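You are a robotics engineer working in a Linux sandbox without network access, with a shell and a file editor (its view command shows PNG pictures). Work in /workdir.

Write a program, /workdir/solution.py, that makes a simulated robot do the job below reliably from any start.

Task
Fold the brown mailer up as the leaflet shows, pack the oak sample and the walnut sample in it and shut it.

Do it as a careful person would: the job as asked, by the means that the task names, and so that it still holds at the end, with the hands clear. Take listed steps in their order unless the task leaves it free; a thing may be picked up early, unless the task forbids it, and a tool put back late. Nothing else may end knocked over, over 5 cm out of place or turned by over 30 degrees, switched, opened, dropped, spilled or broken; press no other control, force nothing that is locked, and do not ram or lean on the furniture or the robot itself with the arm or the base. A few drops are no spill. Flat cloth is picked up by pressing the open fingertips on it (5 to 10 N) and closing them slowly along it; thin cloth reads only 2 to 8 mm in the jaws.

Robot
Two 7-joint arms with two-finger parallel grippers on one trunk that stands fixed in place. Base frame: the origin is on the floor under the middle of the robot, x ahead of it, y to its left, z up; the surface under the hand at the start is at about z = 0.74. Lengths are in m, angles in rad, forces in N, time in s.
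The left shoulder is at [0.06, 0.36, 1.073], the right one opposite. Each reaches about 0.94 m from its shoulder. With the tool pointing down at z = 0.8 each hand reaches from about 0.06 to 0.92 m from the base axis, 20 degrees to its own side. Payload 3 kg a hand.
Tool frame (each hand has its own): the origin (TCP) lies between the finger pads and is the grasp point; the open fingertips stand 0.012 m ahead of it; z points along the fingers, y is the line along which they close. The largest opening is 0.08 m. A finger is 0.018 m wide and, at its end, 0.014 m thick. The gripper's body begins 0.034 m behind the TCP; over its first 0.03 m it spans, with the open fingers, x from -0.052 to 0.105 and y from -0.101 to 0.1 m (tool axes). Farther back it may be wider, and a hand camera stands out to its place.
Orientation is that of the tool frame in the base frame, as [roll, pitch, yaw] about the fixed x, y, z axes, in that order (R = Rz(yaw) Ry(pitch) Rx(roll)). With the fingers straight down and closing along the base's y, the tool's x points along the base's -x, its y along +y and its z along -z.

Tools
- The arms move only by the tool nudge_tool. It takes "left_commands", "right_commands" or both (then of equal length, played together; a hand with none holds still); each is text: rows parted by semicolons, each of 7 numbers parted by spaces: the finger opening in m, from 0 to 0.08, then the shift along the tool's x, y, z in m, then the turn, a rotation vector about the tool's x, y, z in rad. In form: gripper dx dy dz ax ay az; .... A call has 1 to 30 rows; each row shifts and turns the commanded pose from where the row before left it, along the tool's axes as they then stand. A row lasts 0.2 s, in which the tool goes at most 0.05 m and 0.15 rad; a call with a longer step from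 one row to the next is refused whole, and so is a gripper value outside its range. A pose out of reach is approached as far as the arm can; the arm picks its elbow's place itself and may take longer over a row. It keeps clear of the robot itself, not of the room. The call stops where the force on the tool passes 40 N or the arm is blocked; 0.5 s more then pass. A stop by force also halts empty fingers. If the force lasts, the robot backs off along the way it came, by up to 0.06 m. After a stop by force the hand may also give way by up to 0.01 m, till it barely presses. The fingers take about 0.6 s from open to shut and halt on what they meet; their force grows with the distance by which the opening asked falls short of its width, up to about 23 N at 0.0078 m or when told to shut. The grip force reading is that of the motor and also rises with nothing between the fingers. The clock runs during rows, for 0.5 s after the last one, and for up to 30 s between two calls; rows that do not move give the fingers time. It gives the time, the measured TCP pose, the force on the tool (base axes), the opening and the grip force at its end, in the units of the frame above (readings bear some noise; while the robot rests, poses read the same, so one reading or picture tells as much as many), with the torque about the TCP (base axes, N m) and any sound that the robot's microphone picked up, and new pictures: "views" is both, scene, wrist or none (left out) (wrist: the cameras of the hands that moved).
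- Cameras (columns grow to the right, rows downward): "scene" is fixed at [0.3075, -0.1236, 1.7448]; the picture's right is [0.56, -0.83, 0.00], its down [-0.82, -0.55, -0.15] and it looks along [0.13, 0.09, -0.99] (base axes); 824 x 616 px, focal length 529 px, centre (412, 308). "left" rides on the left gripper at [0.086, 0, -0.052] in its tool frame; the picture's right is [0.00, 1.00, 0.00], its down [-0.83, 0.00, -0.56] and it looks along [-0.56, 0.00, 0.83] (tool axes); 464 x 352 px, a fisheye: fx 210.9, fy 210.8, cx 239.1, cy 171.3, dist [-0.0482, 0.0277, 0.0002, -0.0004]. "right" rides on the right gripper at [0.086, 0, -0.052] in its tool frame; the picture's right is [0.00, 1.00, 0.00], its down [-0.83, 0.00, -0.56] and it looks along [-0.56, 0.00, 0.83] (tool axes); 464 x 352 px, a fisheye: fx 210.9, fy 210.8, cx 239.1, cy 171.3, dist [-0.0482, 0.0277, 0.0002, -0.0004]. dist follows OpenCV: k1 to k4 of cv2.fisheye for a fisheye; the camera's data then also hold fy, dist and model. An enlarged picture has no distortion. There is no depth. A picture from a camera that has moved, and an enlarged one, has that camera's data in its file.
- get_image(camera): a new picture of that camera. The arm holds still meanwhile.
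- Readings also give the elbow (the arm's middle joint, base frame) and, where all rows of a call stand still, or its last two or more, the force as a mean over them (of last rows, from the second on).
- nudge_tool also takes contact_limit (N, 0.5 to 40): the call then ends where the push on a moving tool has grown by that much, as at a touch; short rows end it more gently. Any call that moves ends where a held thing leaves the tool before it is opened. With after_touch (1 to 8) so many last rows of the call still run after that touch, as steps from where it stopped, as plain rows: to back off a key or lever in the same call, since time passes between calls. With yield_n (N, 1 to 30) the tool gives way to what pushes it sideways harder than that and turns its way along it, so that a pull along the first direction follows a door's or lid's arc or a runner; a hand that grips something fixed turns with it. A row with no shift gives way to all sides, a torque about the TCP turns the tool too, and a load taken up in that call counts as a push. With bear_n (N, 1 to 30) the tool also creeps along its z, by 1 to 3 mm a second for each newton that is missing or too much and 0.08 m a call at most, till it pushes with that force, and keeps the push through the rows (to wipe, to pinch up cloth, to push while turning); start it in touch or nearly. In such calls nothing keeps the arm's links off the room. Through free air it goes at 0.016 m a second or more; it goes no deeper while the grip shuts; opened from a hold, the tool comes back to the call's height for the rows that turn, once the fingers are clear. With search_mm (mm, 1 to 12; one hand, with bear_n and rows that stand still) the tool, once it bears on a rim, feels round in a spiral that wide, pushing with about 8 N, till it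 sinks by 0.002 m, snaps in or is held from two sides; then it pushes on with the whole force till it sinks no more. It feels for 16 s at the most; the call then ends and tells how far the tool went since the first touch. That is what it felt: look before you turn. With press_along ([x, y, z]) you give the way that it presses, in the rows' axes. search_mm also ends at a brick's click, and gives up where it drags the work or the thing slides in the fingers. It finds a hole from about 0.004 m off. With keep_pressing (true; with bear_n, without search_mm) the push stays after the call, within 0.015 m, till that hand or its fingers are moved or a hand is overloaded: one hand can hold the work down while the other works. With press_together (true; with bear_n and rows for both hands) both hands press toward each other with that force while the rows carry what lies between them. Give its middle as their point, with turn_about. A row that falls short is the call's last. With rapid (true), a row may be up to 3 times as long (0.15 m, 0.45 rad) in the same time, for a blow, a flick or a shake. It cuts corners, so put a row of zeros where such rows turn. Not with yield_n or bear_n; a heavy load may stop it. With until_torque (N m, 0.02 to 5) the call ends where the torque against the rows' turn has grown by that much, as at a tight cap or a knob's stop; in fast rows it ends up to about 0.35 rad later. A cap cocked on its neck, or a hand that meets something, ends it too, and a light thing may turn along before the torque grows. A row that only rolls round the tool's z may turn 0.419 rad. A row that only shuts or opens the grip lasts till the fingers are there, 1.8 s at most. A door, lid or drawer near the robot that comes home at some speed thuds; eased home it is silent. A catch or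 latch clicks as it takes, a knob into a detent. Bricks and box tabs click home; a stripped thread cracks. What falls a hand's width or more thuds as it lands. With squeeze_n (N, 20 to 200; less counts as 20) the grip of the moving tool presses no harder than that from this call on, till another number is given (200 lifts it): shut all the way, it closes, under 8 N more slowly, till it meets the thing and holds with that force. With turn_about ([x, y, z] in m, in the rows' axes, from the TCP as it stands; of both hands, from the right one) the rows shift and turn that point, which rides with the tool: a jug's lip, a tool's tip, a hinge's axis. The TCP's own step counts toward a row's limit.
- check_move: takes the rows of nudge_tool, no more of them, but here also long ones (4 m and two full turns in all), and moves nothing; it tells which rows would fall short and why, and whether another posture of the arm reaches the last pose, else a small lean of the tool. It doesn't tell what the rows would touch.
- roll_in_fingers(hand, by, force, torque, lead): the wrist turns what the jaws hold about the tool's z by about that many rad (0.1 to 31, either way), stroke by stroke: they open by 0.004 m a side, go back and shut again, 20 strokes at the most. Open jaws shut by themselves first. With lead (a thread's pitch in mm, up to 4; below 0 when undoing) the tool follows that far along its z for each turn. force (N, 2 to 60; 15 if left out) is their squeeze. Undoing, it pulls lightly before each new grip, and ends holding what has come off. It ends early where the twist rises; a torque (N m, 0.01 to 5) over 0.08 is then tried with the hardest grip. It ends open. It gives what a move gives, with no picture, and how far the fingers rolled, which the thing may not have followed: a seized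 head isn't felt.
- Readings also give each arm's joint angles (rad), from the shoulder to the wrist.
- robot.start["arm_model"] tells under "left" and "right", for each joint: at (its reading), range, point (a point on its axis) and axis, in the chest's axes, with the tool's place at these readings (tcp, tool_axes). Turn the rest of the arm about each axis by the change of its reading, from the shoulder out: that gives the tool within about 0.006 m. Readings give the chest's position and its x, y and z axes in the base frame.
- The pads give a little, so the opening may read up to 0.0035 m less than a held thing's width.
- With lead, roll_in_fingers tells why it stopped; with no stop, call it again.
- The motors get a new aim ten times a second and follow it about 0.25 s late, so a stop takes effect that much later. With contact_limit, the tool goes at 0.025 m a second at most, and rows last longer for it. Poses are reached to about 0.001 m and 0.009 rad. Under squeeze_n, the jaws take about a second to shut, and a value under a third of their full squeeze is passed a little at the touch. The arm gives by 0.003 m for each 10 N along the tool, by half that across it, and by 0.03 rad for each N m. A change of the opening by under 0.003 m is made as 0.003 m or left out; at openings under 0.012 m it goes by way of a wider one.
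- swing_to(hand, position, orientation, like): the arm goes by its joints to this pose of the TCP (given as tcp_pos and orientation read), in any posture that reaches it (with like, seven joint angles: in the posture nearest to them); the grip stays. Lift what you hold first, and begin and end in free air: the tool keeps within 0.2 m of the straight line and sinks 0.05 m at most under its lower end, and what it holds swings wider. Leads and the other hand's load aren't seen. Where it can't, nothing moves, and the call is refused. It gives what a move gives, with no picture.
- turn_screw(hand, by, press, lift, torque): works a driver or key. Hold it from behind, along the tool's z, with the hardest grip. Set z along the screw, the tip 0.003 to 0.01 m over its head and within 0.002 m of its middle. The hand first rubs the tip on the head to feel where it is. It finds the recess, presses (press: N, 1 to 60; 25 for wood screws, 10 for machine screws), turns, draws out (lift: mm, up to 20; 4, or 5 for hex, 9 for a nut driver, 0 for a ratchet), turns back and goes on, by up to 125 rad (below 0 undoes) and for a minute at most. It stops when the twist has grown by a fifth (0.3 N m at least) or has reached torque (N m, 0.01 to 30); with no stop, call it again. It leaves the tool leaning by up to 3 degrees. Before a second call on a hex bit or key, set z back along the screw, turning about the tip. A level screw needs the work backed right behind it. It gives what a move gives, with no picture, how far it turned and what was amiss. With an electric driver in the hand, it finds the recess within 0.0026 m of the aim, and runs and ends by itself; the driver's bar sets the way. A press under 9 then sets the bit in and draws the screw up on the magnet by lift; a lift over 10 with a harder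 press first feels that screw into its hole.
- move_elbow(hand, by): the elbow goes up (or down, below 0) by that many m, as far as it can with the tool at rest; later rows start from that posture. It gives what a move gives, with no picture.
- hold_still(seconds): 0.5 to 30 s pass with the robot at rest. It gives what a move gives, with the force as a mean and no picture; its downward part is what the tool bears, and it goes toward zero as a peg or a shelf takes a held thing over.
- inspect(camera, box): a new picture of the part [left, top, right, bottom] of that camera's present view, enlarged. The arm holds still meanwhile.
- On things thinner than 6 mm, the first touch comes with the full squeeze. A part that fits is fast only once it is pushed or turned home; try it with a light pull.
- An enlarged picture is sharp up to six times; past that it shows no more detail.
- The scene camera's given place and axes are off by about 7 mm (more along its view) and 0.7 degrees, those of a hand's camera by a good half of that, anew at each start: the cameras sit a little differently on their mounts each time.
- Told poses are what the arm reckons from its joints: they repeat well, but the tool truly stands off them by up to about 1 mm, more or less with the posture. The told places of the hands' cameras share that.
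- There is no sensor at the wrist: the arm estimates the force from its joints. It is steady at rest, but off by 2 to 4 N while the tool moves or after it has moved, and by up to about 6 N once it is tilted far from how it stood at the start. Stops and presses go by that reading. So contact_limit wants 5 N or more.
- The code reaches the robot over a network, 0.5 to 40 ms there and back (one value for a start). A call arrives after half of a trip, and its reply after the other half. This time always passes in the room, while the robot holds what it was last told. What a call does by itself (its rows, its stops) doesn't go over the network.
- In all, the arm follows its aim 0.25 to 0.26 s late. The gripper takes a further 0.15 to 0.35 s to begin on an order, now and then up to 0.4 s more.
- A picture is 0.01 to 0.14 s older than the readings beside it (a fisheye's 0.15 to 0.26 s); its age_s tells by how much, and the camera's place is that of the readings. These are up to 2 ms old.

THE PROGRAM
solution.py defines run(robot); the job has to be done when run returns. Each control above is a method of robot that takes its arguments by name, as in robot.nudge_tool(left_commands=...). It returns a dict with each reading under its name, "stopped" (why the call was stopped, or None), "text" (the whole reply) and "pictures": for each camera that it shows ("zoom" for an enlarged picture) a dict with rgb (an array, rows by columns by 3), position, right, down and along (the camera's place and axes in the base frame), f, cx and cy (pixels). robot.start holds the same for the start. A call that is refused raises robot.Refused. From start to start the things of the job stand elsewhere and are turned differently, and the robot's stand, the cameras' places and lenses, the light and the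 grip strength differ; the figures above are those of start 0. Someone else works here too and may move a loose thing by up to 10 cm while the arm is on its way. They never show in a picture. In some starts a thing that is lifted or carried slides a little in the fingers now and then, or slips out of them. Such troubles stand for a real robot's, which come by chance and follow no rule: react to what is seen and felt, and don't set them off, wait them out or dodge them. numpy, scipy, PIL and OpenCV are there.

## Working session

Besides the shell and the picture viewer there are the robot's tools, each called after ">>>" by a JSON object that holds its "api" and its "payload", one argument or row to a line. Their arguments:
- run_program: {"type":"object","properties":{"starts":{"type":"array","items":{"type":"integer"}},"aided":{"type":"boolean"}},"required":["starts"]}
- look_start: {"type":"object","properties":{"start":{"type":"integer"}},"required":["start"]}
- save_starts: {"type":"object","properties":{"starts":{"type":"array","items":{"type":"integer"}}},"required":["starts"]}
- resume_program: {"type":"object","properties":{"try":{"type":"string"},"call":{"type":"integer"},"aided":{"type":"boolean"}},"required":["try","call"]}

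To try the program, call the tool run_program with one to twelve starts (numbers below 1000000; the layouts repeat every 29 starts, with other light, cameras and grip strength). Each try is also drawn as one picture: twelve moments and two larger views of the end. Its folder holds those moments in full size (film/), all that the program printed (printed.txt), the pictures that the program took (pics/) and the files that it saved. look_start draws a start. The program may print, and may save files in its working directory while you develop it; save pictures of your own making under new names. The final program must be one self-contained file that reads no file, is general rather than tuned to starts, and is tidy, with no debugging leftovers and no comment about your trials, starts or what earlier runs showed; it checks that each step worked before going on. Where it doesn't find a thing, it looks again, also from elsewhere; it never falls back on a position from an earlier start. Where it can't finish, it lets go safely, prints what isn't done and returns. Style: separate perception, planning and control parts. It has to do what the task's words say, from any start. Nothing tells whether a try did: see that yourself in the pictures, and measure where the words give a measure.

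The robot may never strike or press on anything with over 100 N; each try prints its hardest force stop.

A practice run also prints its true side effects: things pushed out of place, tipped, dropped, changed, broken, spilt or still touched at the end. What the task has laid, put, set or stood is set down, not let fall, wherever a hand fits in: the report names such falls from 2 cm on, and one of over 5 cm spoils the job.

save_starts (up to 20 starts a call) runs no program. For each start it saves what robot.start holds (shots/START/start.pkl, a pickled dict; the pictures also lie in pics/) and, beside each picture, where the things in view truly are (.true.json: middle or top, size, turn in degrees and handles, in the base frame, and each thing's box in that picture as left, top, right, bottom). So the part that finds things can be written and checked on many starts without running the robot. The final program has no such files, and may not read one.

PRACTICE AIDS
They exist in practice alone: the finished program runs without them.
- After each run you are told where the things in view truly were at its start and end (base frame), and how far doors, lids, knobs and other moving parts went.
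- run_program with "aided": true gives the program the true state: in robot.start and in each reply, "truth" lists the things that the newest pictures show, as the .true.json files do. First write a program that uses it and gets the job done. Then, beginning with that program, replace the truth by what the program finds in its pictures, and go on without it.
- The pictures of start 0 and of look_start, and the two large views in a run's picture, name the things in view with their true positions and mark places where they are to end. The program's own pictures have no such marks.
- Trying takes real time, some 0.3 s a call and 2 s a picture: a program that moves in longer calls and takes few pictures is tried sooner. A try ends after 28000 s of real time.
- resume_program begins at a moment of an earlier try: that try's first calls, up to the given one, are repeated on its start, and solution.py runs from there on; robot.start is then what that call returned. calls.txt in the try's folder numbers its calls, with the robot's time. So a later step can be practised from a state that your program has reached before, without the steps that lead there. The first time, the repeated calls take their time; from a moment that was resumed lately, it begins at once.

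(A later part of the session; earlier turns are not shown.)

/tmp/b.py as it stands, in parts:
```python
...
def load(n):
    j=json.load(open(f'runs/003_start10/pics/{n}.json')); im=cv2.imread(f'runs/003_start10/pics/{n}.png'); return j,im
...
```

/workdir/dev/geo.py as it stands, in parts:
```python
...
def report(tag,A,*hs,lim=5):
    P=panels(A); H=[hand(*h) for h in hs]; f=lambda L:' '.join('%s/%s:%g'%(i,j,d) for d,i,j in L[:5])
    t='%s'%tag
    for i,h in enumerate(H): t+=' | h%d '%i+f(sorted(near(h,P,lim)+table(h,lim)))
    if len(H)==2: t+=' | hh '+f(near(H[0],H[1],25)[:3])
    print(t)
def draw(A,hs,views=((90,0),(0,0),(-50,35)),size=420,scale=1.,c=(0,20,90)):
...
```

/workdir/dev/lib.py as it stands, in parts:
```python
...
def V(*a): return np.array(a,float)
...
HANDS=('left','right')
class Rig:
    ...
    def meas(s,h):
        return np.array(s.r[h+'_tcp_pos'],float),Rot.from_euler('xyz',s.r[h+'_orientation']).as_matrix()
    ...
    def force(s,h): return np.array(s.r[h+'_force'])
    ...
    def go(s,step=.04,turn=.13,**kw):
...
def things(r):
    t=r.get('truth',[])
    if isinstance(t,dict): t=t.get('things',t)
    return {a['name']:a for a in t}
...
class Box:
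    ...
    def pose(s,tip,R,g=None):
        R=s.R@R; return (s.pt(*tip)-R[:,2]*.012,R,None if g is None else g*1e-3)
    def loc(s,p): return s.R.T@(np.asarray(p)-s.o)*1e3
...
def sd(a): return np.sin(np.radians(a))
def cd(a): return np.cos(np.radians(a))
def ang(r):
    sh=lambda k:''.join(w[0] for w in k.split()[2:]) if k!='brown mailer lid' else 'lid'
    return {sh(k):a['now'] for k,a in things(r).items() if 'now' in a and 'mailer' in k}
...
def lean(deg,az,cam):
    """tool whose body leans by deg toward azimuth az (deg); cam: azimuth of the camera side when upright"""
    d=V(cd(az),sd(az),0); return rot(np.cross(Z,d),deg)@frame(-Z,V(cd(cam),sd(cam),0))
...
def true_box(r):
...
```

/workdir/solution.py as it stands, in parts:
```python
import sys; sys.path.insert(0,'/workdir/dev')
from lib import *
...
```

>>> {"api": "resume_program", "payload": {
  "try": "026_start7",
  "call": 13,
  "aided": true
}}

```text
start 7: the program ran to its end; ended at 721 s after 34 calls; force stops 0; side effects: mailer is still touched; picture: runs/028_start7/film.png
truly, at the start (base frame, m): brown mailer middle [0.451, 0.134, 0.741], turned -9.0 degrees; oak sample middle [0.402, -0.104, 0.748], turned 33.0 degrees; brown mailer inside top [0.452, 0.138, 0.743], turned -9.0 degrees; walnut sample middle [0.722, -0.066, 0.748], turned 156.0 degrees; end bracket middle [0.525, -0.288, 0.757], turned 5.0 degrees; brown mailer lid middle [0.477, 0.305, 0.741], turned to -0.0 degrees (shut 90.0, open 0.0); brown mailer back wall middle [0.464, 0.22, 0.741], turned to -0.0 degrees (shut 90.0, open 0.0); brown mailer right lid wing middle [0.58, 0.29, 0.741], turned to 0.0 degrees (shut 90.0, open 0.0); brown mailer tuck flap middle [0.489, 0.386, 0.741], turned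 to -0.0 degrees (shut 90.0, open 0.0); chain link middle [0.413, -0.375, 0.757], turned 0.0 degrees; brown mailer left lid wing middle [0.374, 0.321, 0.741], turned to 0.0 degrees (shut 90.0, open 0.0); brown mailer right back ear middle [0.578, 0.202, 0.741], turned to 0.0 degrees (shut 90.0, open 0.0); brown mailer left back ear middle [0.35, 0.236, 0.741], turned to 0.0 degrees (shut 90.0, open 0.0); brown mailer right outer wall middle [0.574, 0.116, 0.741], turned to -0.0 degrees (shut 90.0, open 0.0); brown mailer right front ear middle [0.552, 0.032, 0.741], turned to -0.0 degrees (shut 90.0, open 0.0); brown mailer left outer wall middle [0.329, 0.153, 0.741], turned to -0.0 degrees (shut 90.0, open 0.0)
truly, at the end (base frame, m): brown mailer middle [0.454, 0.137, 0.741], turned -7.0 degrees; oak sample middle [0.402, -0.104, 0.748], turned 33.0 degrees; brown mailer inside top [0.454, 0.141, 0.743], turned -7.0 degrees; walnut sample middle [0.722, -0.066, 0.748], turned 156.0 degrees; brown mailer front wall middle [0.447, 0.076, 0.771], turned to 80.5 degrees (shut 90.0, open 0.0); brown mailer back wall middle [0.464, 0.224, 0.741], turned to 0.0 degrees (shut 90.0, open 0.0); brown mailer right front ear middle [0.561, 0.062, 0.77], turned to -1.4 degrees (shut 90.0, open 0.0); brown mailer left outer wall middle [0.331, 0.152, 0.742], turned to 0.0 degrees (shut 90.0, open 0.0); brown mailer left back ear middle [0.35, 0.236, 0.741], turned to 0.0 degrees (shut 90.0, open 0.0); brown mailer left front ear middle [0.332, 0.089, 0.77], turned to -1.4 degrees (shut 90.0, open 0.0); brown mailer left wall top middle [0.297, 0.156, 0.742], turned to -0.0 degrees (shut 90.0, open 0.0); brown mailer right outer wall middle [0.577, 0.123, 0.741], turned to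 0.0 degrees (shut 90.0, open 0.0); brown mailer right back ear middle [0.578, 0.209, 0.741], turned to 0.0 degrees (shut 90.0, open 0.0); brown mailer right wall top middle [0.611, 0.119, 0.741], turned to -0.0 degrees (shut 90.0, open 0.0); brown mailer left inner wall middle [0.264, 0.16, 0.741], turned to -0.0 degrees (shut 90.0, open 0.0); brown mailer left lid wing middle [0.37, 0.321, 0.742], turned to 0.0 degrees (shut 90.0, open 0.0)
truly, parts that move: brown mailer lid turns from 90 (shut) to 0 (open) degrees: -0 at the start, -0 to -0 on the way, -0 at the end; brown mailer back wall turns from 90 (shut) to 0 (open) degrees: -0 at the start, -0 to -0 on the way, 0 at the end; brown mailer right lid wing turns from 90 (shut) to 0 (open) degrees: 0 at the start, 0 to 0 on the way, 0 at the end; brown mailer tuck flap turns from 90 (shut) to 0 (open) degrees: -0 at the start, -0 to -0 on the way, -0 at the end; brown mailer left lid wing turns from 90 (shut) to 0 (open) degrees: 0 at the start, 0 to 0 on the way, 0 at the end; brown mailer right back ear turns from 90 (shut) to 0 (open) degrees: 0 at the start, 0 to 0 on the way, 0 at the end; brown mailer left back ear turns from 90 (shut) to 0 (open) degrees: 0 at the start, 0 to 0 on the way, 0 at the end; brown mailer right outer wall turns from 90 (shut) to 0 (open) degrees: -0 at the start, -0 to -0 on the way, 0 at the end
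0 [-50.  41.] [-0.7  5.2] fw 111.5 0.0 0.0 -0.0 0 16.4
to 135 [-33.  32.] [-2.2  6.2] fw 134.6 -0.5 0.0 -0.0 0 16.4
  back [-111.   38.] [2.9 2.6] fw 69.8 -0.7 0.0 -0.0 0 16.4
to 135 [-34.  31.] [-2.8  5.4] fw 135.0 -1.0 0.0 -0.0 0 16.3
  back [-111.   38.] [5.2 2.1] fw 80.3 -1.3 0.0 -0.0 0 16.8
to 135 [-33.  31.] [-2.4  5.6] fw 135.5 -1.6 0.0 -0.0 0 16.5
  back [-111.   38.] [3.2 0.4] fw 80.5 -1.3 0.0 -0.0 0 16.6
to 135 [-34.  31.] [-2.3  3.4] fw 135.2 -1.5 0.0 -0.0 0 16.7
  back [-111.   38.] [1.2 0. ] fw 80.5 -1.4 0.0 0.0 0 16.3
to 135 [-34.  32.] [-1.1  7.8] fw 134.8 -1.4 0.0 0.0 0 16.5
  back [-112.   38.] [2.3 2.1] fw 80.5 -1.4 0.0 0.0 0 16.4
to 135 [-33.  32.] [-2.6  5. ] fw 135.2 -1.6 0.0 0.0 0 16.4
  back [-112.   39.] [3.1 1.7] fw 80.5 -1.4 0.0 -1.0 0 16.1
rest [-112.   39.] [3.5 2.1] fw 80.5 -1.4 0.0 -1.0 0 16.3
```

```bash
cd /workdir; cat > dev/rect.py <<'E'
import pickle,sys,cv2,numpy as np
def top(p,x=(.15,.95),y=(-.55,.6),s=.004,z=.7403):
    X,Y=np.meshgrid(np.arange(x[1],x[0],-s),np.arange(y[1],y[0],-s),indexing='ij')
    d=np.stack([X,Y,np.full_like(X,z)],-1)-p['position']; w=d@np.array(p['along'])
    return cv2.remap(np.asarray(p['rgb']),(p['cx']+p['f']*(d@np.array(p['right']))/w).astype('f4'),(p['cy']+p['f']*(d@np.array(p['down']))/w).astype('f4'),cv2.INTER_AREA)[...,::-1].copy()
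if __name__=='__main__':
    o=[]
    for k in range(30):
        im=top(pickle.load(open(f'shots/{k}/start.pkl','rb'))['pictures']['scene'])
        for x in (.3,.5,.7,.8): im[int((.95-x)/.004),::4]=(0,255,255)
        for y in (-.2,0,.2,.4): im[::4,int((.6-y)/.004)]=(0,255,255)
        cv2.putText(im,str(k),(3,18),0,.6,(0,0,255),2); o.append(im)
    cv2.imwrite('/tmp/m.png',np.vstack([np.hstack(o[i:i+5]) for i in range(0,30,5)]))
E
python dev/rect.py
```

```text
(no output)
```

View /tmp/m.png

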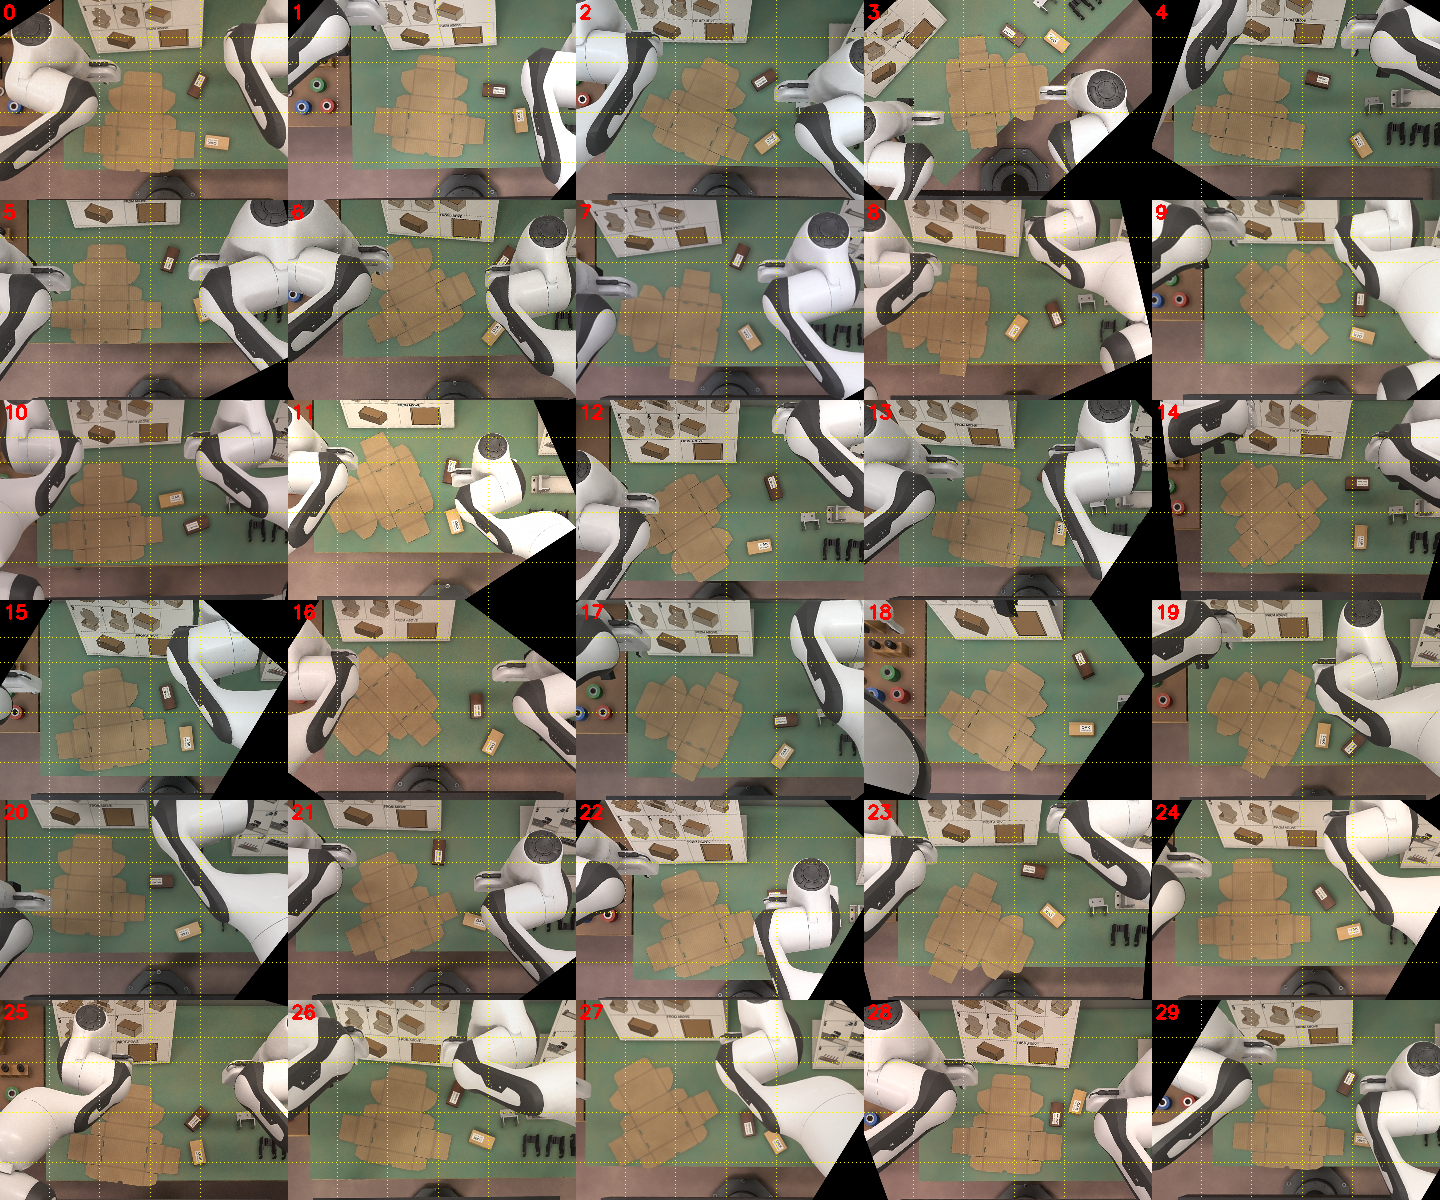

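```bash
cd /workdir; cat > dev/plan.py <<'E'
"""hand paths in the blank frame (mm): waypoints are (fingertip centre, R, opening)"""
from lib import *
def corner(p,R,cx=0,cy=0,g=0):
    """waypoint that puts the fingertip point (cx,cy) at p"""
    return (np.asarray(p,float)-R[:,0]*cx-R[:,1]*cy,R,g)
def up(w,h): return (w[0]+Z*h,w[1],w[2])
def off(w,*d): return (w[0]+V(*d),w[1],w[2])
def press_at(u,v,R,g=0,z=3):
    low=min((R[:,0]*a+R[:,1]*b)[2] for a in (-9,9) for b in (-14-g/2,14+g/2))
    return (V(u,v,z-low),R,g)
# front wall
FW_HOLD=press_at(-25,15,lean(42,90,-90))
def fw_push(a,k=5,m=0,u=42):
    lam=np.interp(a,(50,100),(0,33)); R=lean(lam,-90,0); L=60.3
    d=V(0,-cd(a),sd(a)); n=V(0,sd(a),cd(a)); H=V(u,-56.5,1.5)
    edge=H+(L-k)*d-1.5*n+R[:,2]*m
    face=H+np.interp(a,(75,130),(L-10,48))*d-1.5*n
    t=np.clip((a-62)/13,0,1)
    return corner(edge*(1-t)+face*t,R,0,14*np.sign(R[1,1]))
# back wall
def side_hold(s,u=180,v=0): return press_at(s*u,v,lean(22,90-90*s,90-90*s),60)
def bw_chain(a,b,c):
    """lower corner of the tuck flap's end for back wall, lid and tuck angles"""
    t=np.cumsum([a,b,c]); p=V(0,56.5,1.5)+sum(l*V(0,cd(q),sd(q)) for l,q in zip((61,109.6,53.9),t))
    return p+1.5*V(0,sd(t[2]),-cd(t[2]))
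def bw_bend(a): return np.interp(a,(0,15),(0,13)),np.interp(a,(0,15),(0,5))
def bw_push(a,k=3,m=0,u=-30):
    R=lean(0,0,-90); b,c=bw_bend(a); t=a+b+c
    e=bw_chain(a,b,c)+V(u,0,0)-k*V(0,cd(t),sd(t))
    w=np.clip((t-75)/15,0,1)
    return corner(e-m*((1-w)*Z+w*V(0,cd(t),sd(t))),R,9,0)
E
cat > /tmp/t.py <<'E'
import sys; sys.path.insert(0,'/workdir/dev')
from geo import *; from plan import *
ims=[]
for a in (0,30,50,62,75,90,110,130,145):
    w=fw_push(a,0,0 if a==0 else 9); report(a,{'fw':a},FW_HOLD,w)
ims.append(draw({'fw':a},[FW_HOLD,w]))
for a in (0,15,50,70,90,110,130,138):
    w=bw_push(a,0,0 if a==0 else 9); b,c=bw_bend(a); A={'fw':84,'bw':a,'lid':b,'tf':c}; report(a,A,side_hold(-1),w); print(w[0])
ims.append(draw(A,[side_hold(-1),w],scale=.7,c=(-40,20,130)))
cv2.imwrite('/tmp/m.png',np.vstack(ims))
E
python /tmp/t.py
```

```text
0 | h0 tip+/base:0 tip-/base:0 tip+/table:3 tip-/table:3 | h1 tip+/table:0 tip-/fw:0 tip-/table:0 | hh cam/body:24
30 | h0 tip+/base:0 tip-/base:0 tip+/table:3 tip-/table:3 | h1 tip-/fw:0 dia-/fw:4.4 | hh cam/body:24
50 | h0 tip+/base:0 tip-/base:0 tip+/table:3 tip-/table:3 | h1 tip-/fw:0 | hh cam/body:24
62 | h0 tip+/base:0 tip-/base:0 tip+/table:3 tip-/table:3 | h1 tip-/fw:0 | hh cam/body:24
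75 | h0 tip+/base:0 tip-/base:0 tip+/table:3 tip-/table:3 | h1 tip-/fw:0 | hh cam/body:24
90 | h0 tip+/base:0 tip-/base:0 tip+/table:3 tip-/table:3 | h1 tip-/fw:-0 | hh cam/body:24
110 | h0 tip+/base:0 tip-/base:0 tip+/table:3 tip-/table:3 | h1 tip-/fw:0 | hh cam/body:24
130 | h0 tip+/base:0 tip-/base:0 tip+/table:3 tip-/table:3 | h1 tip-/fw:0 tip+/fw:4.1 | hh cam/body:24
145 | h0 tip+/base:0 tip-/base:0 tip+/table:3 tip-/table:3 | h1 tip-/fw:-0 tip+/fw:0.5 | hh cam/mid:21.1 cam/body:24
0 | h0 tip+/liw:0 tip-/liw:0 tip+/table:3 tip-/table:3 | h1 tip+/table:0 tip+/tf:0 tip-/table:0 tip-/tf:0 | hh 
[-30. 290.   0.]
15 | h0 tip+/liw:0 tip-/liw:0 tip+/table:3 tip-/table:3 | h1 tip+/tf:0 tip-/tf:0 dia+/tf:4.5 dia-/tf:4.5 | hh 
[-30.     267.2138  87.8401]
50 | h0 tip+/liw:0 tip-/liw:0 tip+/table:3 tip-/table:3 | h1 tip+/tf:0 tip-/tf:0 | hh 
[-30.     176.0495 186.2963]
70 | h0 tip+/liw:0 tip-/liw:0 tip+/table:3 tip-/table:3 | h1 tip+/tf:-0.3 tip-/tf:-0.3 | hh 
[-30.     102.8281 212.4239]
90 | h0 tip+/liw:0 tip-/liw:0 tip+/table:3 tip-/table:3 | h1 tip+/tf:-0 tip-/tf:-0 | hh 
[-30.      28.3971 212.4569]
110 | h0 tip+/liw:0 tip-/liw:0 tip+/table:3 tip-/table:3 | h1 tip+/tf:-0 tip-/tf:-0 | hh 
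[-30.     -41.5169 187.0447]
130 | h0 tip+/liw:0 tip-/liw:0 tip+/table:3 tip-/table:3 | h1 tip+/tf:-0 tip-/tf:-0 | hh 
[-30.     -98.523  139.2531]
138 | h0 tip+/liw:0 tip-/liw:0 tip+/table:3 tip-/table:3 | h1 tip+/tf:-0 tip-/tf:-0 | hh 
[ -30.     -116.0982  115.0849]
```

View /tmp/m.png

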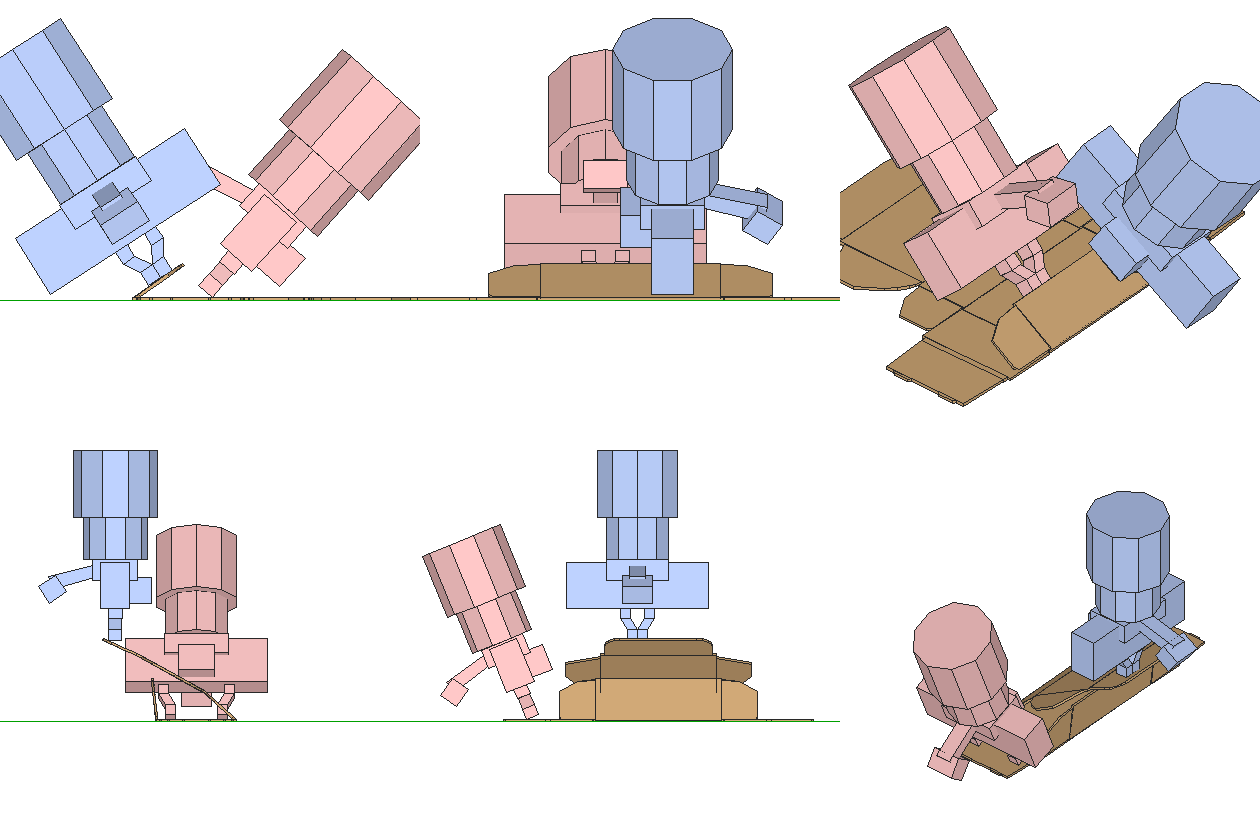

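```bash
cd /workdir; python - <<'E'
s=open('dev/plan.py').read()
s=s.replace("np.interp(a,(50,100),(0,33))","np.interp(a,(50,100,130,145),(0,33,33,26))")
s=s[:s.index("def bw_push")]+'''def bw_push(a,k=3,m=0,u=-40):
    R=lean(np.interp(a,(70,115),(0,45)),90,-90); b,c=bw_bend(a); t=a+b+c
    e=bw_chain(a,b,c)+V(u,0,0)-k*V(0,cd(t),sd(t))
    w=np.clip((t-75)/15,0,1)
    p=e-m*((1-w)*Z+w*V(0,cd(t),sd(t)))
    if a>100:
        r=np.interp(a,(100,128),(212,48)); b*=max(0,r-61)/r/.72
        p=V(u,56.5,1.5)+min(r,61)*V(0,cd(a),sd(a))+max(0,r-61)*V(0,cd(a+b),sd(a+b))+1.5*V(0,sd(a+b),-cd(a+b))
    return corner(p,R,np.interp(a+np.interp(a,(70,115),(0,45)),(175,185),(9,-9)),0)
'''
open('dev/plan.py','w').write(s)
E
cat > dev/stages.py <<'E'
from plan import *
import time
T0=time.time()
class Job:
    def __init__(s,robot):
        s.robot=robot; s.g=Rig(robot); s.A={}; s.B=true_box(robot.start)
    def look(s):
        s.B=true_box(s.g.r)
    def st(s,t,*keys,h=None):
        g=s.g; s.A.update(ang(g.r)); m=things(g.r).get('brown mailer'); o='%-7s t%.0f/%.0f '%(t,g.r['time'],time.time()-T0)
        for k in ([h] if h else HANDS):
            p,R=g.meas(k); o+='%s%s F%s '%(k[0],np.round(s.B.loc(p+R[:,2]*.012)).astype(int),np.round(s.B.R.T@g.force(k)).astype(int))
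        a=ang(g.r); o+=' '.join('%s=%s'%(k,'%.0f'%a[k] if k in a else '?') for k in keys)
        if m: o+=' @%s %.0f/%s'%(np.round(s.B.loc(m['centre']))[:2].astype(int),m['yaw']-s.B.yaw,m['tilt'])
        print(' '.join(o.split()))
    def mv(s,step=.04,**kw):
        for h in HANDS:
            if h in kw: kw[h]=[None if w is None else s.B.pose(*w) for w in kw[h]]
        return s.g.go(step=step,**kw)
    def hold(s,t): s.g.r=s.robot.hold_still(seconds=t)
    def here(s,h):
        R=s.g.R[h]; return (s.B.loc(s.g.p[h]+R[:,2]*.012),s.B.R.T@R,s.g.g[h]*1e3)
    def front(s):
        H=FW_HOLD; w0=off(fw_push(0,-7),0,0,0)
        s.mv(left=[up(H,130),up(H,9)],right=[off(w0,0,-10,130),up(w0,9)])
        s.mv(left=[up(H,-5.5)],right=[up(w0,-.8)],step=.002,views='wrist'); s.st('hold')
        s.mv(right=[up(fw_push(0),-.8)]+[fw_push(a) for a in range(5,31,5)],step=.003); s.st('30','fw')
        s.mv(right=[fw_push(a,4) for a in (25,20,15,10)]+[up(w0,10),w0],step=.003); s.st('rel','fw')
        s.mv(right=[fw_push(a,5,9) for a in range(10,60,5)],step=.003); s.st('55','fw')
        s.mv(right=[fw_push(a,4,9) for a in range(60,147,5)],step=.005); s.st('145','fw','rfe')
        s.hold(15); s.st('held','fw','rfe')
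        s.mv(right=[fw_push(a,0,9) for a in range(135,60,-10)]+[off(fw_push(65,0,9),0,-5,30)],step=.01); s.st('rel','fw','rfe')
        s.mv(left=[up(H,20),up(H,110)],right=[off(fw_push(65,0,9),60,0,100)],views='scene')
    def back(s):
        H=side_hold(-1); w0=bw_push(0,-7)
        s.mv(left=[up(H,110),up(H,9)],right=[(V(100,0,200),w0[1],0),None])
        s.mv(right=[up(w0,100),up(w0,9)])
        s.mv(left=[up(H,-7)],right=[up(w0,-.8)],step=.002,views='wrist'); s.st('hold')
        s.mv(right=[up(bw_push(0,3),-.8)]+[bw_push(a,3) for a in (1,2,3,5)],step=.003); s.st('5','bw','lid','tf')
        s.mv(right=[bw_push(a,3) for a in (7,10,15,20,25,30)],step=.008,views='scene'); s.st('30','bw','lid','tf','low')
        s.mv(right=[bw_push(a,3) for a in range(35,61,5)],step=.012); s.st('60','bw','lid','tf','low')
        s.mv(right=[bw_push(a,3,np.interp(a,(60,80),(0,9))) for a in range(65,101,5)],step=.012,views='scene'); s.st('100','bw','lid','tf','low')
        s.mv(right=[bw_push(a,3,9) for a in range(104,146,4)],step=.012,views='scene'); s.st('144','bw','lid','tf','low','rbe')
E
cat > /tmp/t.py <<'E'
import sys; sys.path.insert(0,'/workdir/dev')
from geo import *; from plan import *
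for a in (90,100,105,110,120,130,138,144):
    w=bw_push(a,0,0 if a==0 else 9); b,c=bw_bend(a); r=np.interp(a,(100,128),(212,48)); b*=max(0,r-61)/r/.72; A={'fw':84,'bw':a,'lid':b,'tf':c*(r>200)}; report(a,A,side_hold(-1),w)
E
python /tmp/t.py; cat > solution.py <<'E'
import sys; sys.path.insert(0,'/workdir/dev')
from stages import *
def run(robot):
    j=Job(robot); j.front(); j.look(); j.back()
E
```

```text
90 | h0 tip+/liw:0 tip-/liw:0 tip+/table:3 tip-/table:3 | h1 tip+/tf:-0.4 tip-/tf:-0.4 | hh 
100 | h0 tip+/liw:0 tip-/liw:0 tip+/table:3 tip-/table:3 | h1 tip+/tf:-0.4 tip-/tf:-0.4 | hh 
105 | h0 tip+/liw:0 tip-/liw:0 tip+/table:3 tip-/table:3 | h1 tip+/tf:0 tip-/tf:0 | hh 
110 | h0 tip+/liw:0 tip-/liw:0 tip+/table:3 tip-/table:3 | h1 tip+/lid:-0 tip-/lid:-0 | hh 
120 | h0 tip+/liw:0 tip-/liw:0 tip+/table:3 tip-/table:3 | h1 tip+/lid:-0 tip-/lid:-0 | hh 
130 | h0 tip+/liw:0 tip-/liw:0 tip+/table:3 tip-/table:3 | h1 tip+/bw:-0 tip-/bw:-0 | hh 
138 | h0 tip+/liw:0 tip-/liw:0 tip+/table:3 tip-/table:3 | h1 tip+/bw:-0.2 tip-/bw:-0.2 tip+/lid:0.7 tip-/lid:0.7 | hh bbox/body:16.8
144 | h0 tip+/liw:0 tip-/liw:0 tip+/table:3 tip-/table:3 | h1 tip+/bw:0 tip-/bw:0 tip+/lid:2 tip-/lid:2 | hh bbox/body:14.3
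```

>>> {"api": "run_program", "payload": {
  "starts": [0],
  "aided": true
}}

```text
start 0: the program ran to its end; ended at 66 s after 16 calls; force stops 0; side effects: mailer left inner is still touched; picture: runs/029_start0/film.png
truly, at the start (base frame, m): brown mailer middle [0.397, 0.05, 0.741], turned -93.0 degrees; oak sample middle [0.394, -0.258, 0.748], turned 83.0 degrees; brown mailer inside top [0.401, 0.05, 0.743], turned -93.0 degrees; walnut sample middle [0.621, -0.184, 0.748], turned -27.0 degrees; brown mailer left lid wing middle [0.576, 0.144, 0.741], turned to 0.0 degrees (shut 90.0, open 0.0); brown mailer left back ear middle [0.49, 0.159, 0.741], turned to 0.0 degrees (shut 90.0, open 0.0); brown mailer lid middle [0.569, 0.039, 0.741], turned to -0.0 degrees (shut 90.0, open 0.0); brown mailer back wall middle [0.484, 0.045, 0.741], turned to -0.0 degrees (shut 90.0, open 0.0); brown mailer tuck flap middle [0.651, 0.034, 0.741], turned to -0.0 degrees (shut 90.0, open 0.0); brown mailer left outer wall middle [0.405, 0.174, 0.741], turned to -0.0 degrees (shut 90.0, open 0.0); brown mailer left wall top middle [0.407, 0.207, 0.741], turned to 0.0 degrees (shut 90.0, open 0.0); brown mailer left inner wall middle [0.409, 0.241, 0.741], turned to 0.0 degrees (shut 90.0, open 0.0); end bracket middle [0.525, -0.438, 0.757], turned 5.0 degrees; brown mailer right lid wing middle [0.564, -0.065, 0.741], turned to 0.0 degrees (shut 90.0, open 0.0); brown mailer right back ear middle [0.476, -0.07, 0.741], turned to 0.0 degrees (shut 90.0, open 0.0); brown mailer left front ear middle [0.319, 0.17, 0.741], turned to -0.0 degrees (shut 90.0, open 0.0)
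truly, at the end (base frame, m): brown mailer middle [0.402, 0.049, 0.742], turned -92.0 degrees; oak sample middle [0.394, -0.258, 0.748], turned 83.0 degrees; brown mailer inside top [0.406, 0.049, 0.743], turned -92.0 degrees; walnut sample middle [0.621, -0.184, 0.748], turned -27.0 degrees; brown mailer left inner wall middle [0.408, 0.24, 0.741], turned to 0.2 degrees (shut 90.0, open 0.0); brown mailer left wall top middle [0.407, 0.207, 0.741], turned to -0.2 degrees (shut 90.0, open 0.0); brown mailer left outer wall middle [0.406, 0.173, 0.742], turned to -0.0 degrees (shut 90.0, open 0.0); brown mailer left front ear middle [0.32, 0.167, 0.745], turned to 0.0 degrees (shut 90.0, open 0.0); brown mailer left back ear middle [0.491, 0.161, 0.742], turned to 0.0 degrees (shut 90.0, open 0.0); brown mailer left lid wing middle [0.578, 0.148, 0.742], turned to 0.0 degrees (shut 90.0, open 0.0); brown mailer front wall middle [0.315, 0.052, 0.745], turned to 6.1 degrees (shut 90.0, open 0.0); brown mailer back wall middle [0.489, 0.046, 0.742], turned to -0.0 degrees (shut 90.0, open 0.0); brown mailer lid middle [0.574, 0.044, 0.742], turned to 0.2 degrees (shut 90.0, open 0.0); red sanding drum middle [0.543, 0.443, 0.75], turned 90.0 degrees; brown mailer right back ear middle [0.484, -0.068, 0.742], turned to 0.0 degrees (shut 90.0, open 0.0); brown mailer right lid wing middle [0.572, -0.061, 0.742], turned to 0.0 degrees (shut 90.0, open 0.0)
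truly, parts that move: brown mailer left lid wing turns from 90 (shut) to 0 (open) degrees: 0 at the start, 0 to 0 on the way, 0 at the end; brown mailer left back ear turns from 90 (shut) to 0 (open) degrees: 0 at the start, 0 to 0 on the way, 0 at the end; brown mailer lid turns from 90 (shut) to 0 (open) degrees: -0 at the start, -0 to 0.2 on the way, 0.2 at the end; brown mailer back wall turns from 90 (shut) to 0 (open) degrees: -0 at the start, -0 to -0 on the way, -0 at the end; brown mailer tuck flap turns from 90 (shut) to 0 (open) degrees: -0 at the start, -0 to -0 on the way, 0 at the end; brown mailer left outer wall turns from 90 (shut) to 0 (open) degrees: -0 at the start, -0 to -0 on the way, -0 at the end; brown mailer left wall top turns from 90 (shut) to 0 (open) degrees: 0 at the start, -0.2 to 0 on the way, -0.2 at the end; brown mailer left inner wall turns from 90 (shut) to 0 (open) degrees: 0 at the start, 0 to 0.2 on the way, 0.2 at the end
hold t6/5 l[-25 15 9] F[ 0 -1 16] r[ 42 -138 0] F[1 0 1] @[0 0] 1/0
30 t10/12 l[-25 18 8] F[ 1 4 15] r[ 41 -119 28] F[ 2 -2 1] fw=-0 @[1 3] 1/0
rel t14/17 l[-25 18 8] F[ 1 4 15] r[ 42 -138 1] F[ 1 -2 1] fw=-0 @[1 3] 1/0
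55 t19/25 l[-25 18 8] F[ 1 7 14] r[ 42 -103 37] F[ 2 -1 1] fw=6 @[1 7] 3/0
145 t23/31 l[-25 18 8] F[ 0 6 14] r[ 41 -31 25] F[ 2 -1 1] fw=6 rfe=0 @[1 7] 3/0
held t39/49 l[-25 18 8] F[ 1 6 14] r[ 41 -31 25] F[ 3 -1 1] fw=6 rfe=-0 @[1 6] 3/0
rel t42/53 l[-25 18 8] F[ 0 6 14] r[ 42 -100 75] F[ 0 -1 0] fw=6 rfe=-0 @[1 6] 3/0
hold t53/62 l[-180 0 6] F[ 0 -1 21] r[-40 297 1] F[ 2 -1 1] @[0 0] 1/0
5 t57/68 l[-180 -1 6] F[ 0 -2 21] r[-40 284 34] F[ 1 -1 -1] bw=-0 lid=0 tf=0 @[ 0 -1] -0/0
30 t61/74 l[-180 -1 6] F[ 0 -1 20] r[-41 233 146] F[ 2 -2 0] bw=-0 lid=0 tf=0 low=-0 @[ 0 -1] -0/0
60 t64/78 l[-180 -1 6] F[-1 -1 20] r[-40 140 211] F[ 0 -1 1] bw=-0 lid=0 tf=0 low=-0 @[ 0 -1] -0/0
NOTE ['right hand out of reach, approached as far as the arm can: row 6 (row 6: the arm would meet the other arm; short by 0.007 m and 0.035 rad)']
```

```bash
cd /workdir; cat > solution.py <<'E'
import sys; sys.path.insert(0,'/workdir/dev')
from stages import *
def run(robot):
    j=Job(robot); g=j.g; j.mv(left=[up(j.here('left'),-5)],step=.002,views='both')
    def tip():
        p,R=g.meas('right'); t=j.B.loc(p+R[:,2]*.012); return '(%.1f %.1f|%.0f %.0f)'%(t[1]+14+116.8,t[2],*(j.B.R.T@g.force('right'))[1:])
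    for z0,k,pause in ((-1.5,3,1),(-1.5,3,0),(-.8,5,0),(-.8,5,1),(0,3,1),(1,3,1),(-1.5,2,1),(-3,3,1)):
        j.look(); w0=fw_push(0,-5); o='%s %s %s '%(z0,k,pause)
        j.mv(right=[up(w0,4),up(w0,z0)],step=.002); o+=tip()
        if pause: j.mv(right=[up(fw_push(0,k),z0)],step=.002); o+=tip()
        j.mv(right=[up(fw_push(0,k),z0),fw_push(5,k),fw_push(10,k)],step=.003); o+=tip()
        print(o,ang(g.r).get('fw'),true_box(g.r).loc(j.B.o).round(1)[:2],(j.B.R.T@g.force('left')).round(0))
        j.mv(right=[fw_push(5,k),up(w0,5)],step=.003)
E
```

```text
(no output)
```

>>> {"api": "resume_program", "payload": {
  "try": "029_start0",
  "call": 2,
  "aided": true
}}

```text
start 0: the program ran to its end; ended at 54 s after 31 calls; force stops 0; side effects: mailer is still touched; picture: runs/030_start0/film.png
truly, at the start (base frame, m): brown mailer middle [0.397, 0.05, 0.741], turned -93.0 degrees; oak sample middle [0.394, -0.258, 0.748], turned 83.0 degrees; brown mailer inside top [0.401, 0.05, 0.743], turned -93.0 degrees; walnut sample middle [0.621, -0.184, 0.748], turned -27.0 degrees; brown mailer left lid wing middle [0.576, 0.144, 0.741], turned to 0.0 degrees (shut 90.0, open 0.0); brown mailer left back ear middle [0.49, 0.159, 0.741], turned to 0.0 degrees (shut 90.0, open 0.0); brown mailer lid middle [0.569, 0.039, 0.741], turned to -0.0 degrees (shut 90.0, open 0.0); brown mailer back wall middle [0.484, 0.045, 0.741], turned to -0.0 degrees (shut 90.0, open 0.0); brown mailer tuck flap middle [0.651, 0.034, 0.741], turned to -0.0 degrees (shut 90.0, open 0.0); brown mailer left outer wall middle [0.405, 0.174, 0.741], turned to -0.0 degrees (shut 90.0, open 0.0); brown mailer left wall top middle [0.407, 0.207, 0.741], turned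 to 0.0 degrees (shut 90.0, open 0.0); brown mailer left inner wall middle [0.409, 0.241, 0.741], turned to 0.0 degrees (shut 90.0, open 0.0); end bracket middle [0.525, -0.438, 0.757], turned 5.0 degrees; brown mailer right lid wing middle [0.564, -0.065, 0.741], turned to 0.0 degrees (shut 90.0, open 0.0); brown mailer right back ear middle [0.476, -0.07, 0.741], turned to 0.0 degrees (shut 90.0, open 0.0); brown mailer left front ear middle [0.319, 0.17, 0.741], turned to -0.0 degrees (shut 90.0, open 0.0)
truly, at the end (base frame, m): brown mailer middle [0.403, 0.048, 0.741], turned -92.0 degrees; oak sample middle [0.394, -0.258, 0.748], turned 83.0 degrees; brown mailer inside top [0.407, 0.048, 0.743], turned -92.0 degrees; walnut sample middle [0.621, -0.184, 0.748], turned -27.0 degrees; brown mailer front wall middle [0.316, 0.051, 0.742], turned to 0.4 degrees (shut 90.0, open 0.0); brown mailer back wall middle [0.49, 0.045, 0.742], turned to 0.0 degrees (shut 90.0, open 0.0); brown mailer right front ear middle [0.313, -0.064, 0.742], turned to 0.0 degrees (shut 90.0, open 0.0); brown mailer left outer wall middle [0.407, 0.172, 0.742], turned to 0.1 degrees (shut 90.0, open 0.0); brown mailer left back ear middle [0.492, 0.16, 0.742], turned to 0.0 degrees (shut 90.0, open 0.0); brown mailer left wall top middle [0.408, 0.206, 0.742], turned to -0.0 degrees (shut 90.0, open 0.0); brown mailer left front ear middle [0.321, 0.166, 0.742], turned to 0.0 degrees (shut 90.0, open 0.0); brown mailer right outer wall middle [0.399, -0.076, 0.742], turned to 0.0 degrees (shut 90.0, open 0.0); brown mailer lid middle [0.575, 0.042, 0.742], turned to -0.0 degrees (shut 90.0, open 0.0); brown mailer right back ear middle [0.484, -0.07, 0.742], turned to 0.0 degrees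 (shut 90.0, open 0.0); brown mailer left inner wall middle [0.409, 0.239, 0.742], turned to -0.0 degrees (shut 90.0, open 0.0); brown mailer right wall top middle [0.397, -0.11, 0.742], turned to -0.0 degrees (shut 90.0, open 0.0)
truly, parts that move: brown mailer left lid wing turns from 90 (shut) to 0 (open) degrees: 0 at the start, 0 to 0 on the way, 0 at the end; brown mailer left back ear turns from 90 (shut) to 0 (open) degrees: 0 at the start, 0 to 0 on the way, 0 at the end; brown mailer lid turns from 90 (shut) to 0 (open) degrees: -0 at the start, -0 to -0 on the way, -0 at the end; brown mailer back wall turns from 90 (shut) to 0 (open) degrees: -0 at the start, -0 to -0 on the way, 0 at the end; brown mailer tuck flap turns from 90 (shut) to 0 (open) degrees: -0 at the start, -0 to -0 on the way, -0 at the end; brown mailer left outer wall turns from 90 (shut) to 0 (open) degrees: -0 at the start, -0 to 0.1 on the way, 0.1 at the end; brown mailer left wall top turns from 90 (shut) to 0 (open) degrees: 0 at the start, 0 to 0 on the way, -0 at the end; brown mailer left inner wall turns from 90 (shut) to 0 (open) degrees: 0 at the start, 0 to 0 on the way, -0 at the end
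-1.5 3 1 (-5.0 -0.9|-1 1)(1.5 -1.1|-6 2)(2.6 9.2|-6 -3) 9.4 [-0.7 -1.3] [-1. -2. 30.]
-1.5 3 0 (-5.8 -0.8|-1 0)(2.4 9.4|-5 -2) 10.2 [-0.  -1.2] [-1. -1. 29.]
-0.8 5 0 (-5.0 -0.1|-1 2)(3.6 8.7|-8 -1) 8.3 [-0.4 -1.7] [ 0.  2. 27.]
-0.8 5 1 (-5.7 -0.3|-1 0)(1.8 -1.1|-10 -1)(3.1 8.1|-5 -2) 9.1 [ 0.  -1.1] [ 0.  4. 26.]
0 3 1 (-5.3 -0.1|-2 3)(0.3 0.3|-8 3)(1.7 9.0|-6 -2) 8.7 [-0.3 -0.1] [ 0.  4. 26.]
1 3 1 (-5.1 0.9|-1 1)(0.4 0.8|-8 1)(0.9 8.8|-5 -1) 7.8 [-0.1  0. ] [ 0.  4. 26.]
-1.5 2 1 (-4.8 -1.4|-1 1)(0.4 -1.5|-6 1)(1.3 9.3|-3 -2) 10.1 [-0.  0.] [ 1.  4. 26.]
-3 3 1 (-5.2 -2.9|-2 2)(0.5 -2.7|-9 1)(1.7 8.5|-4 -3) 10.9 [-0.1 -0.2] [ 0.  4. 26.]
```

```bash
cd /workdir; cat > solution.py <<'E'
import sys; sys.path.insert(0,'/workdir/dev')
from stages import *
def run(robot):
    j=Job(robot); g=j.g; j.mv(left=[up(j.here('left'),-8)],step=.002,views='both')
    def tip():
        p,R=g.meas('right'); t=j.B.loc(p+R[:,2]*.012); return '(%.1f %.1f|%.0f %.0f)'%(t[1]-9-281,t[2],*(j.B.R.T@g.force('right'))[1:])
    for z0,k,lam in ((-1.5,3,0),(-1.5,5,0),(-1.5,8,0),(-1.5,5,4),(-1.5,5,-4)):
        j.look(); R=lean(lam,90,-90); P=lambda *a: corner(bw_push(*a,u=0)[0]-Y*9+Z*max(0,18*sd(lam)),R,9,0)
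        w0=P(0,-5); o='%s %s %s '%(z0,k,lam)
        j.mv(right=[up(w0,6),up(w0,z0)],step=.003); o+=tip()
        j.mv(right=[up(P(0,k),z0)],step=.002); o+=tip()
        j.mv(right=[P(1,k),P(2,k),P(3,k)],step=.003,views='wrist'); o+=tip(); a=ang(g.r)
        print(o,[a.get(k) for k in ('bw','lid','tf')],true_box(g.r).loc(j.B.o).round(1)[:2],(j.B.R.T@g.force('left')).round(0))
        j.mv(right=[P(1,k),up(w0,6)],step=.006)
E
grep -n "" runs/029_start0/calls.txt | sed -n 9,14p
```

```text
9:9 43.6 s nudge_tool
10:10 47.7 s nudge_tool
11:11 50.7 s nudge_tool
12:12 52.8 s nudge_tool
13:13 56.9 s nudge_tool
14:14 61.3 s nudge_tool
```

>>> {"api": "resume_program", "payload": {
  "try": "029_start0",
  "call": 12,
  "aided": true
}}

```text
start 0: the program ran to its end; ended at 54 s after 1 calls; force stops 1, the hardest at 44 N; side effects: mailer left inner is still touched; picture: runs/031_start0/film.png
truly, at the start (base frame, m): brown mailer middle [0.397, 0.05, 0.741], turned -93.0 degrees; oak sample middle [0.394, -0.258, 0.748], turned 83.0 degrees; brown mailer inside top [0.401, 0.05, 0.743], turned -93.0 degrees; walnut sample middle [0.621, -0.184, 0.748], turned -27.0 degrees; brown mailer left lid wing middle [0.576, 0.144, 0.741], turned to 0.0 degrees (shut 90.0, open 0.0); brown mailer left back ear middle [0.49, 0.159, 0.741], turned to 0.0 degrees (shut 90.0, open 0.0); brown mailer lid middle [0.569, 0.039, 0.741], turned to -0.0 degrees (shut 90.0, open 0.0); brown mailer back wall middle [0.484, 0.045, 0.741], turned to -0.0 degrees (shut 90.0, open 0.0); brown mailer tuck flap middle [0.651, 0.034, 0.741], turned to -0.0 degrees (shut 90.0, open 0.0); brown mailer left outer wall middle [0.405, 0.174, 0.741], turned to -0.0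 degrees (shut 90.0, open 0.0); brown mailer left wall top middle [0.407, 0.207, 0.741], turned to 0.0 degrees (shut 90.0, open 0.0); brown mailer left inner wall middle [0.409, 0.241, 0.741], turned to 0.0 degrees (shut 90.0, open 0.0); end bracket middle [0.525, -0.438, 0.757], turned 5.0 degrees; brown mailer right lid wing middle [0.564, -0.065, 0.741], turned to 0.0 degrees (shut 90.0, open 0.0); brown mailer right back ear middle [0.476, -0.07, 0.741], turned to 0.0 degrees (shut 90.0, open 0.0); brown mailer left front ear middle [0.319, 0.17, 0.741], turned to -0.0 degrees (shut 90.0, open 0.0)
truly, at the end (base frame, m): brown mailer middle [0.403, 0.05, 0.742], turned -91.0 degrees; oak sample middle [0.394, -0.258, 0.748], turned 83.0 degrees; brown mailer inside top [0.407, 0.05, 0.743], turned -91.0 degrees; walnut sample middle [0.621, -0.184, 0.748], turned -27.0 degrees; brown mailer left inner wall middle [0.408, 0.241, 0.741], turned to 0.2 degrees (shut 90.0, open 0.0); brown mailer left wall top middle [0.407, 0.207, 0.742], turned to -0.3 degrees (shut 90.0, open 0.0); brown mailer tuck flap middle [0.657, 0.043, 0.742], turned to 0.0 degrees (shut 90.0, open 0.0); brown mailer left outer wall middle [0.406, 0.174, 0.742], turned to 0.0 degrees (shut 90.0, open 0.0); brown mailer left front ear middle [0.32, 0.167, 0.745], turned to 0.0 degrees (shut 90.0, open 0.0); brown mailer left back ear middle [0.491, 0.162, 0.742], turned to 0.0 degrees (shut 90.0, open 0.0); brown mailer lid middle [0.575, 0.045, 0.742], turned to 0.0 degrees (shut 90.0, open 0.0); brown mailer left lid wing middle [0.578, 0.15, 0.742], turned to 0.0 degrees (shut 90.0, open 0.0); mailer leaflet middle [0.861, 0.013, 0.873], turned -87.0 degrees; brown mailer right lid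 wing middle [0.573, -0.059, 0.742], turned to 0.0 degrees (shut 90.0, open 0.0); brown mailer front wall middle [0.316, 0.052, 0.745], turned to 6.0 degrees (shut 90.0, open 0.0); brown mailer back wall middle [0.49, 0.047, 0.742], turned to -0.0 degrees (shut 90.0, open 0.0)
truly, parts that move: brown mailer left lid wing turns from 90 (shut) to 0 (open) degrees: 0 at the start, 0 to 0 on the way, 0 at the end; brown mailer left back ear turns from 90 (shut) to 0 (open) degrees: 0 at the start, 0 to 0 on the way, 0 at the end; brown mailer lid turns from 90 (shut) to 0 (open) degrees: -0 at the start, -0 to -0 on the way, 0 at the end; brown mailer back wall turns from 90 (shut) to 0 (open) degrees: -0 at the start, -0 to -0 on the way, -0 at the end; brown mailer tuck flap turns from 90 (shut) to 0 (open) degrees: -0 at the start, -0 to -0 on the way, 0 at the end; brown mailer left outer wall turns from 90 (shut) to 0 (open) degrees: -0 at the start, -0 to -0 on the way, 0 at the end; brown mailer left wall top turns from 90 (shut) to 0 (open) degrees: 0 at the start, -0.3 to 0 on the way, -0.3 at the end; brown mailer left inner wall turns from 90 (shut) to 0 (open) degrees: 0 at the start, 0 to 0.2 on the way, 0.2 at the end
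STOP stopped in row 4 (left hand): the force on the tool passed its limit at 44 N (the readings are from after the 
at stop    t=54.2 | l z0.7575 err(mm)[0. 0. 0.] a0.000 F[0.7 0.9 6.8] w0.0602 | r z0.7529 err(mm)[0. 0. 0.] a0.000 F[ 0.5 -1.8  1.9] w0.0000
bw=-0 fw=6 lbe=0 lfe=0 liw=0 llw=0 low=0 lwt=-0 lid=0 rlw=0 tf=0 @[0.403, 0.05, 0.742] -91.0 tilt 0
```

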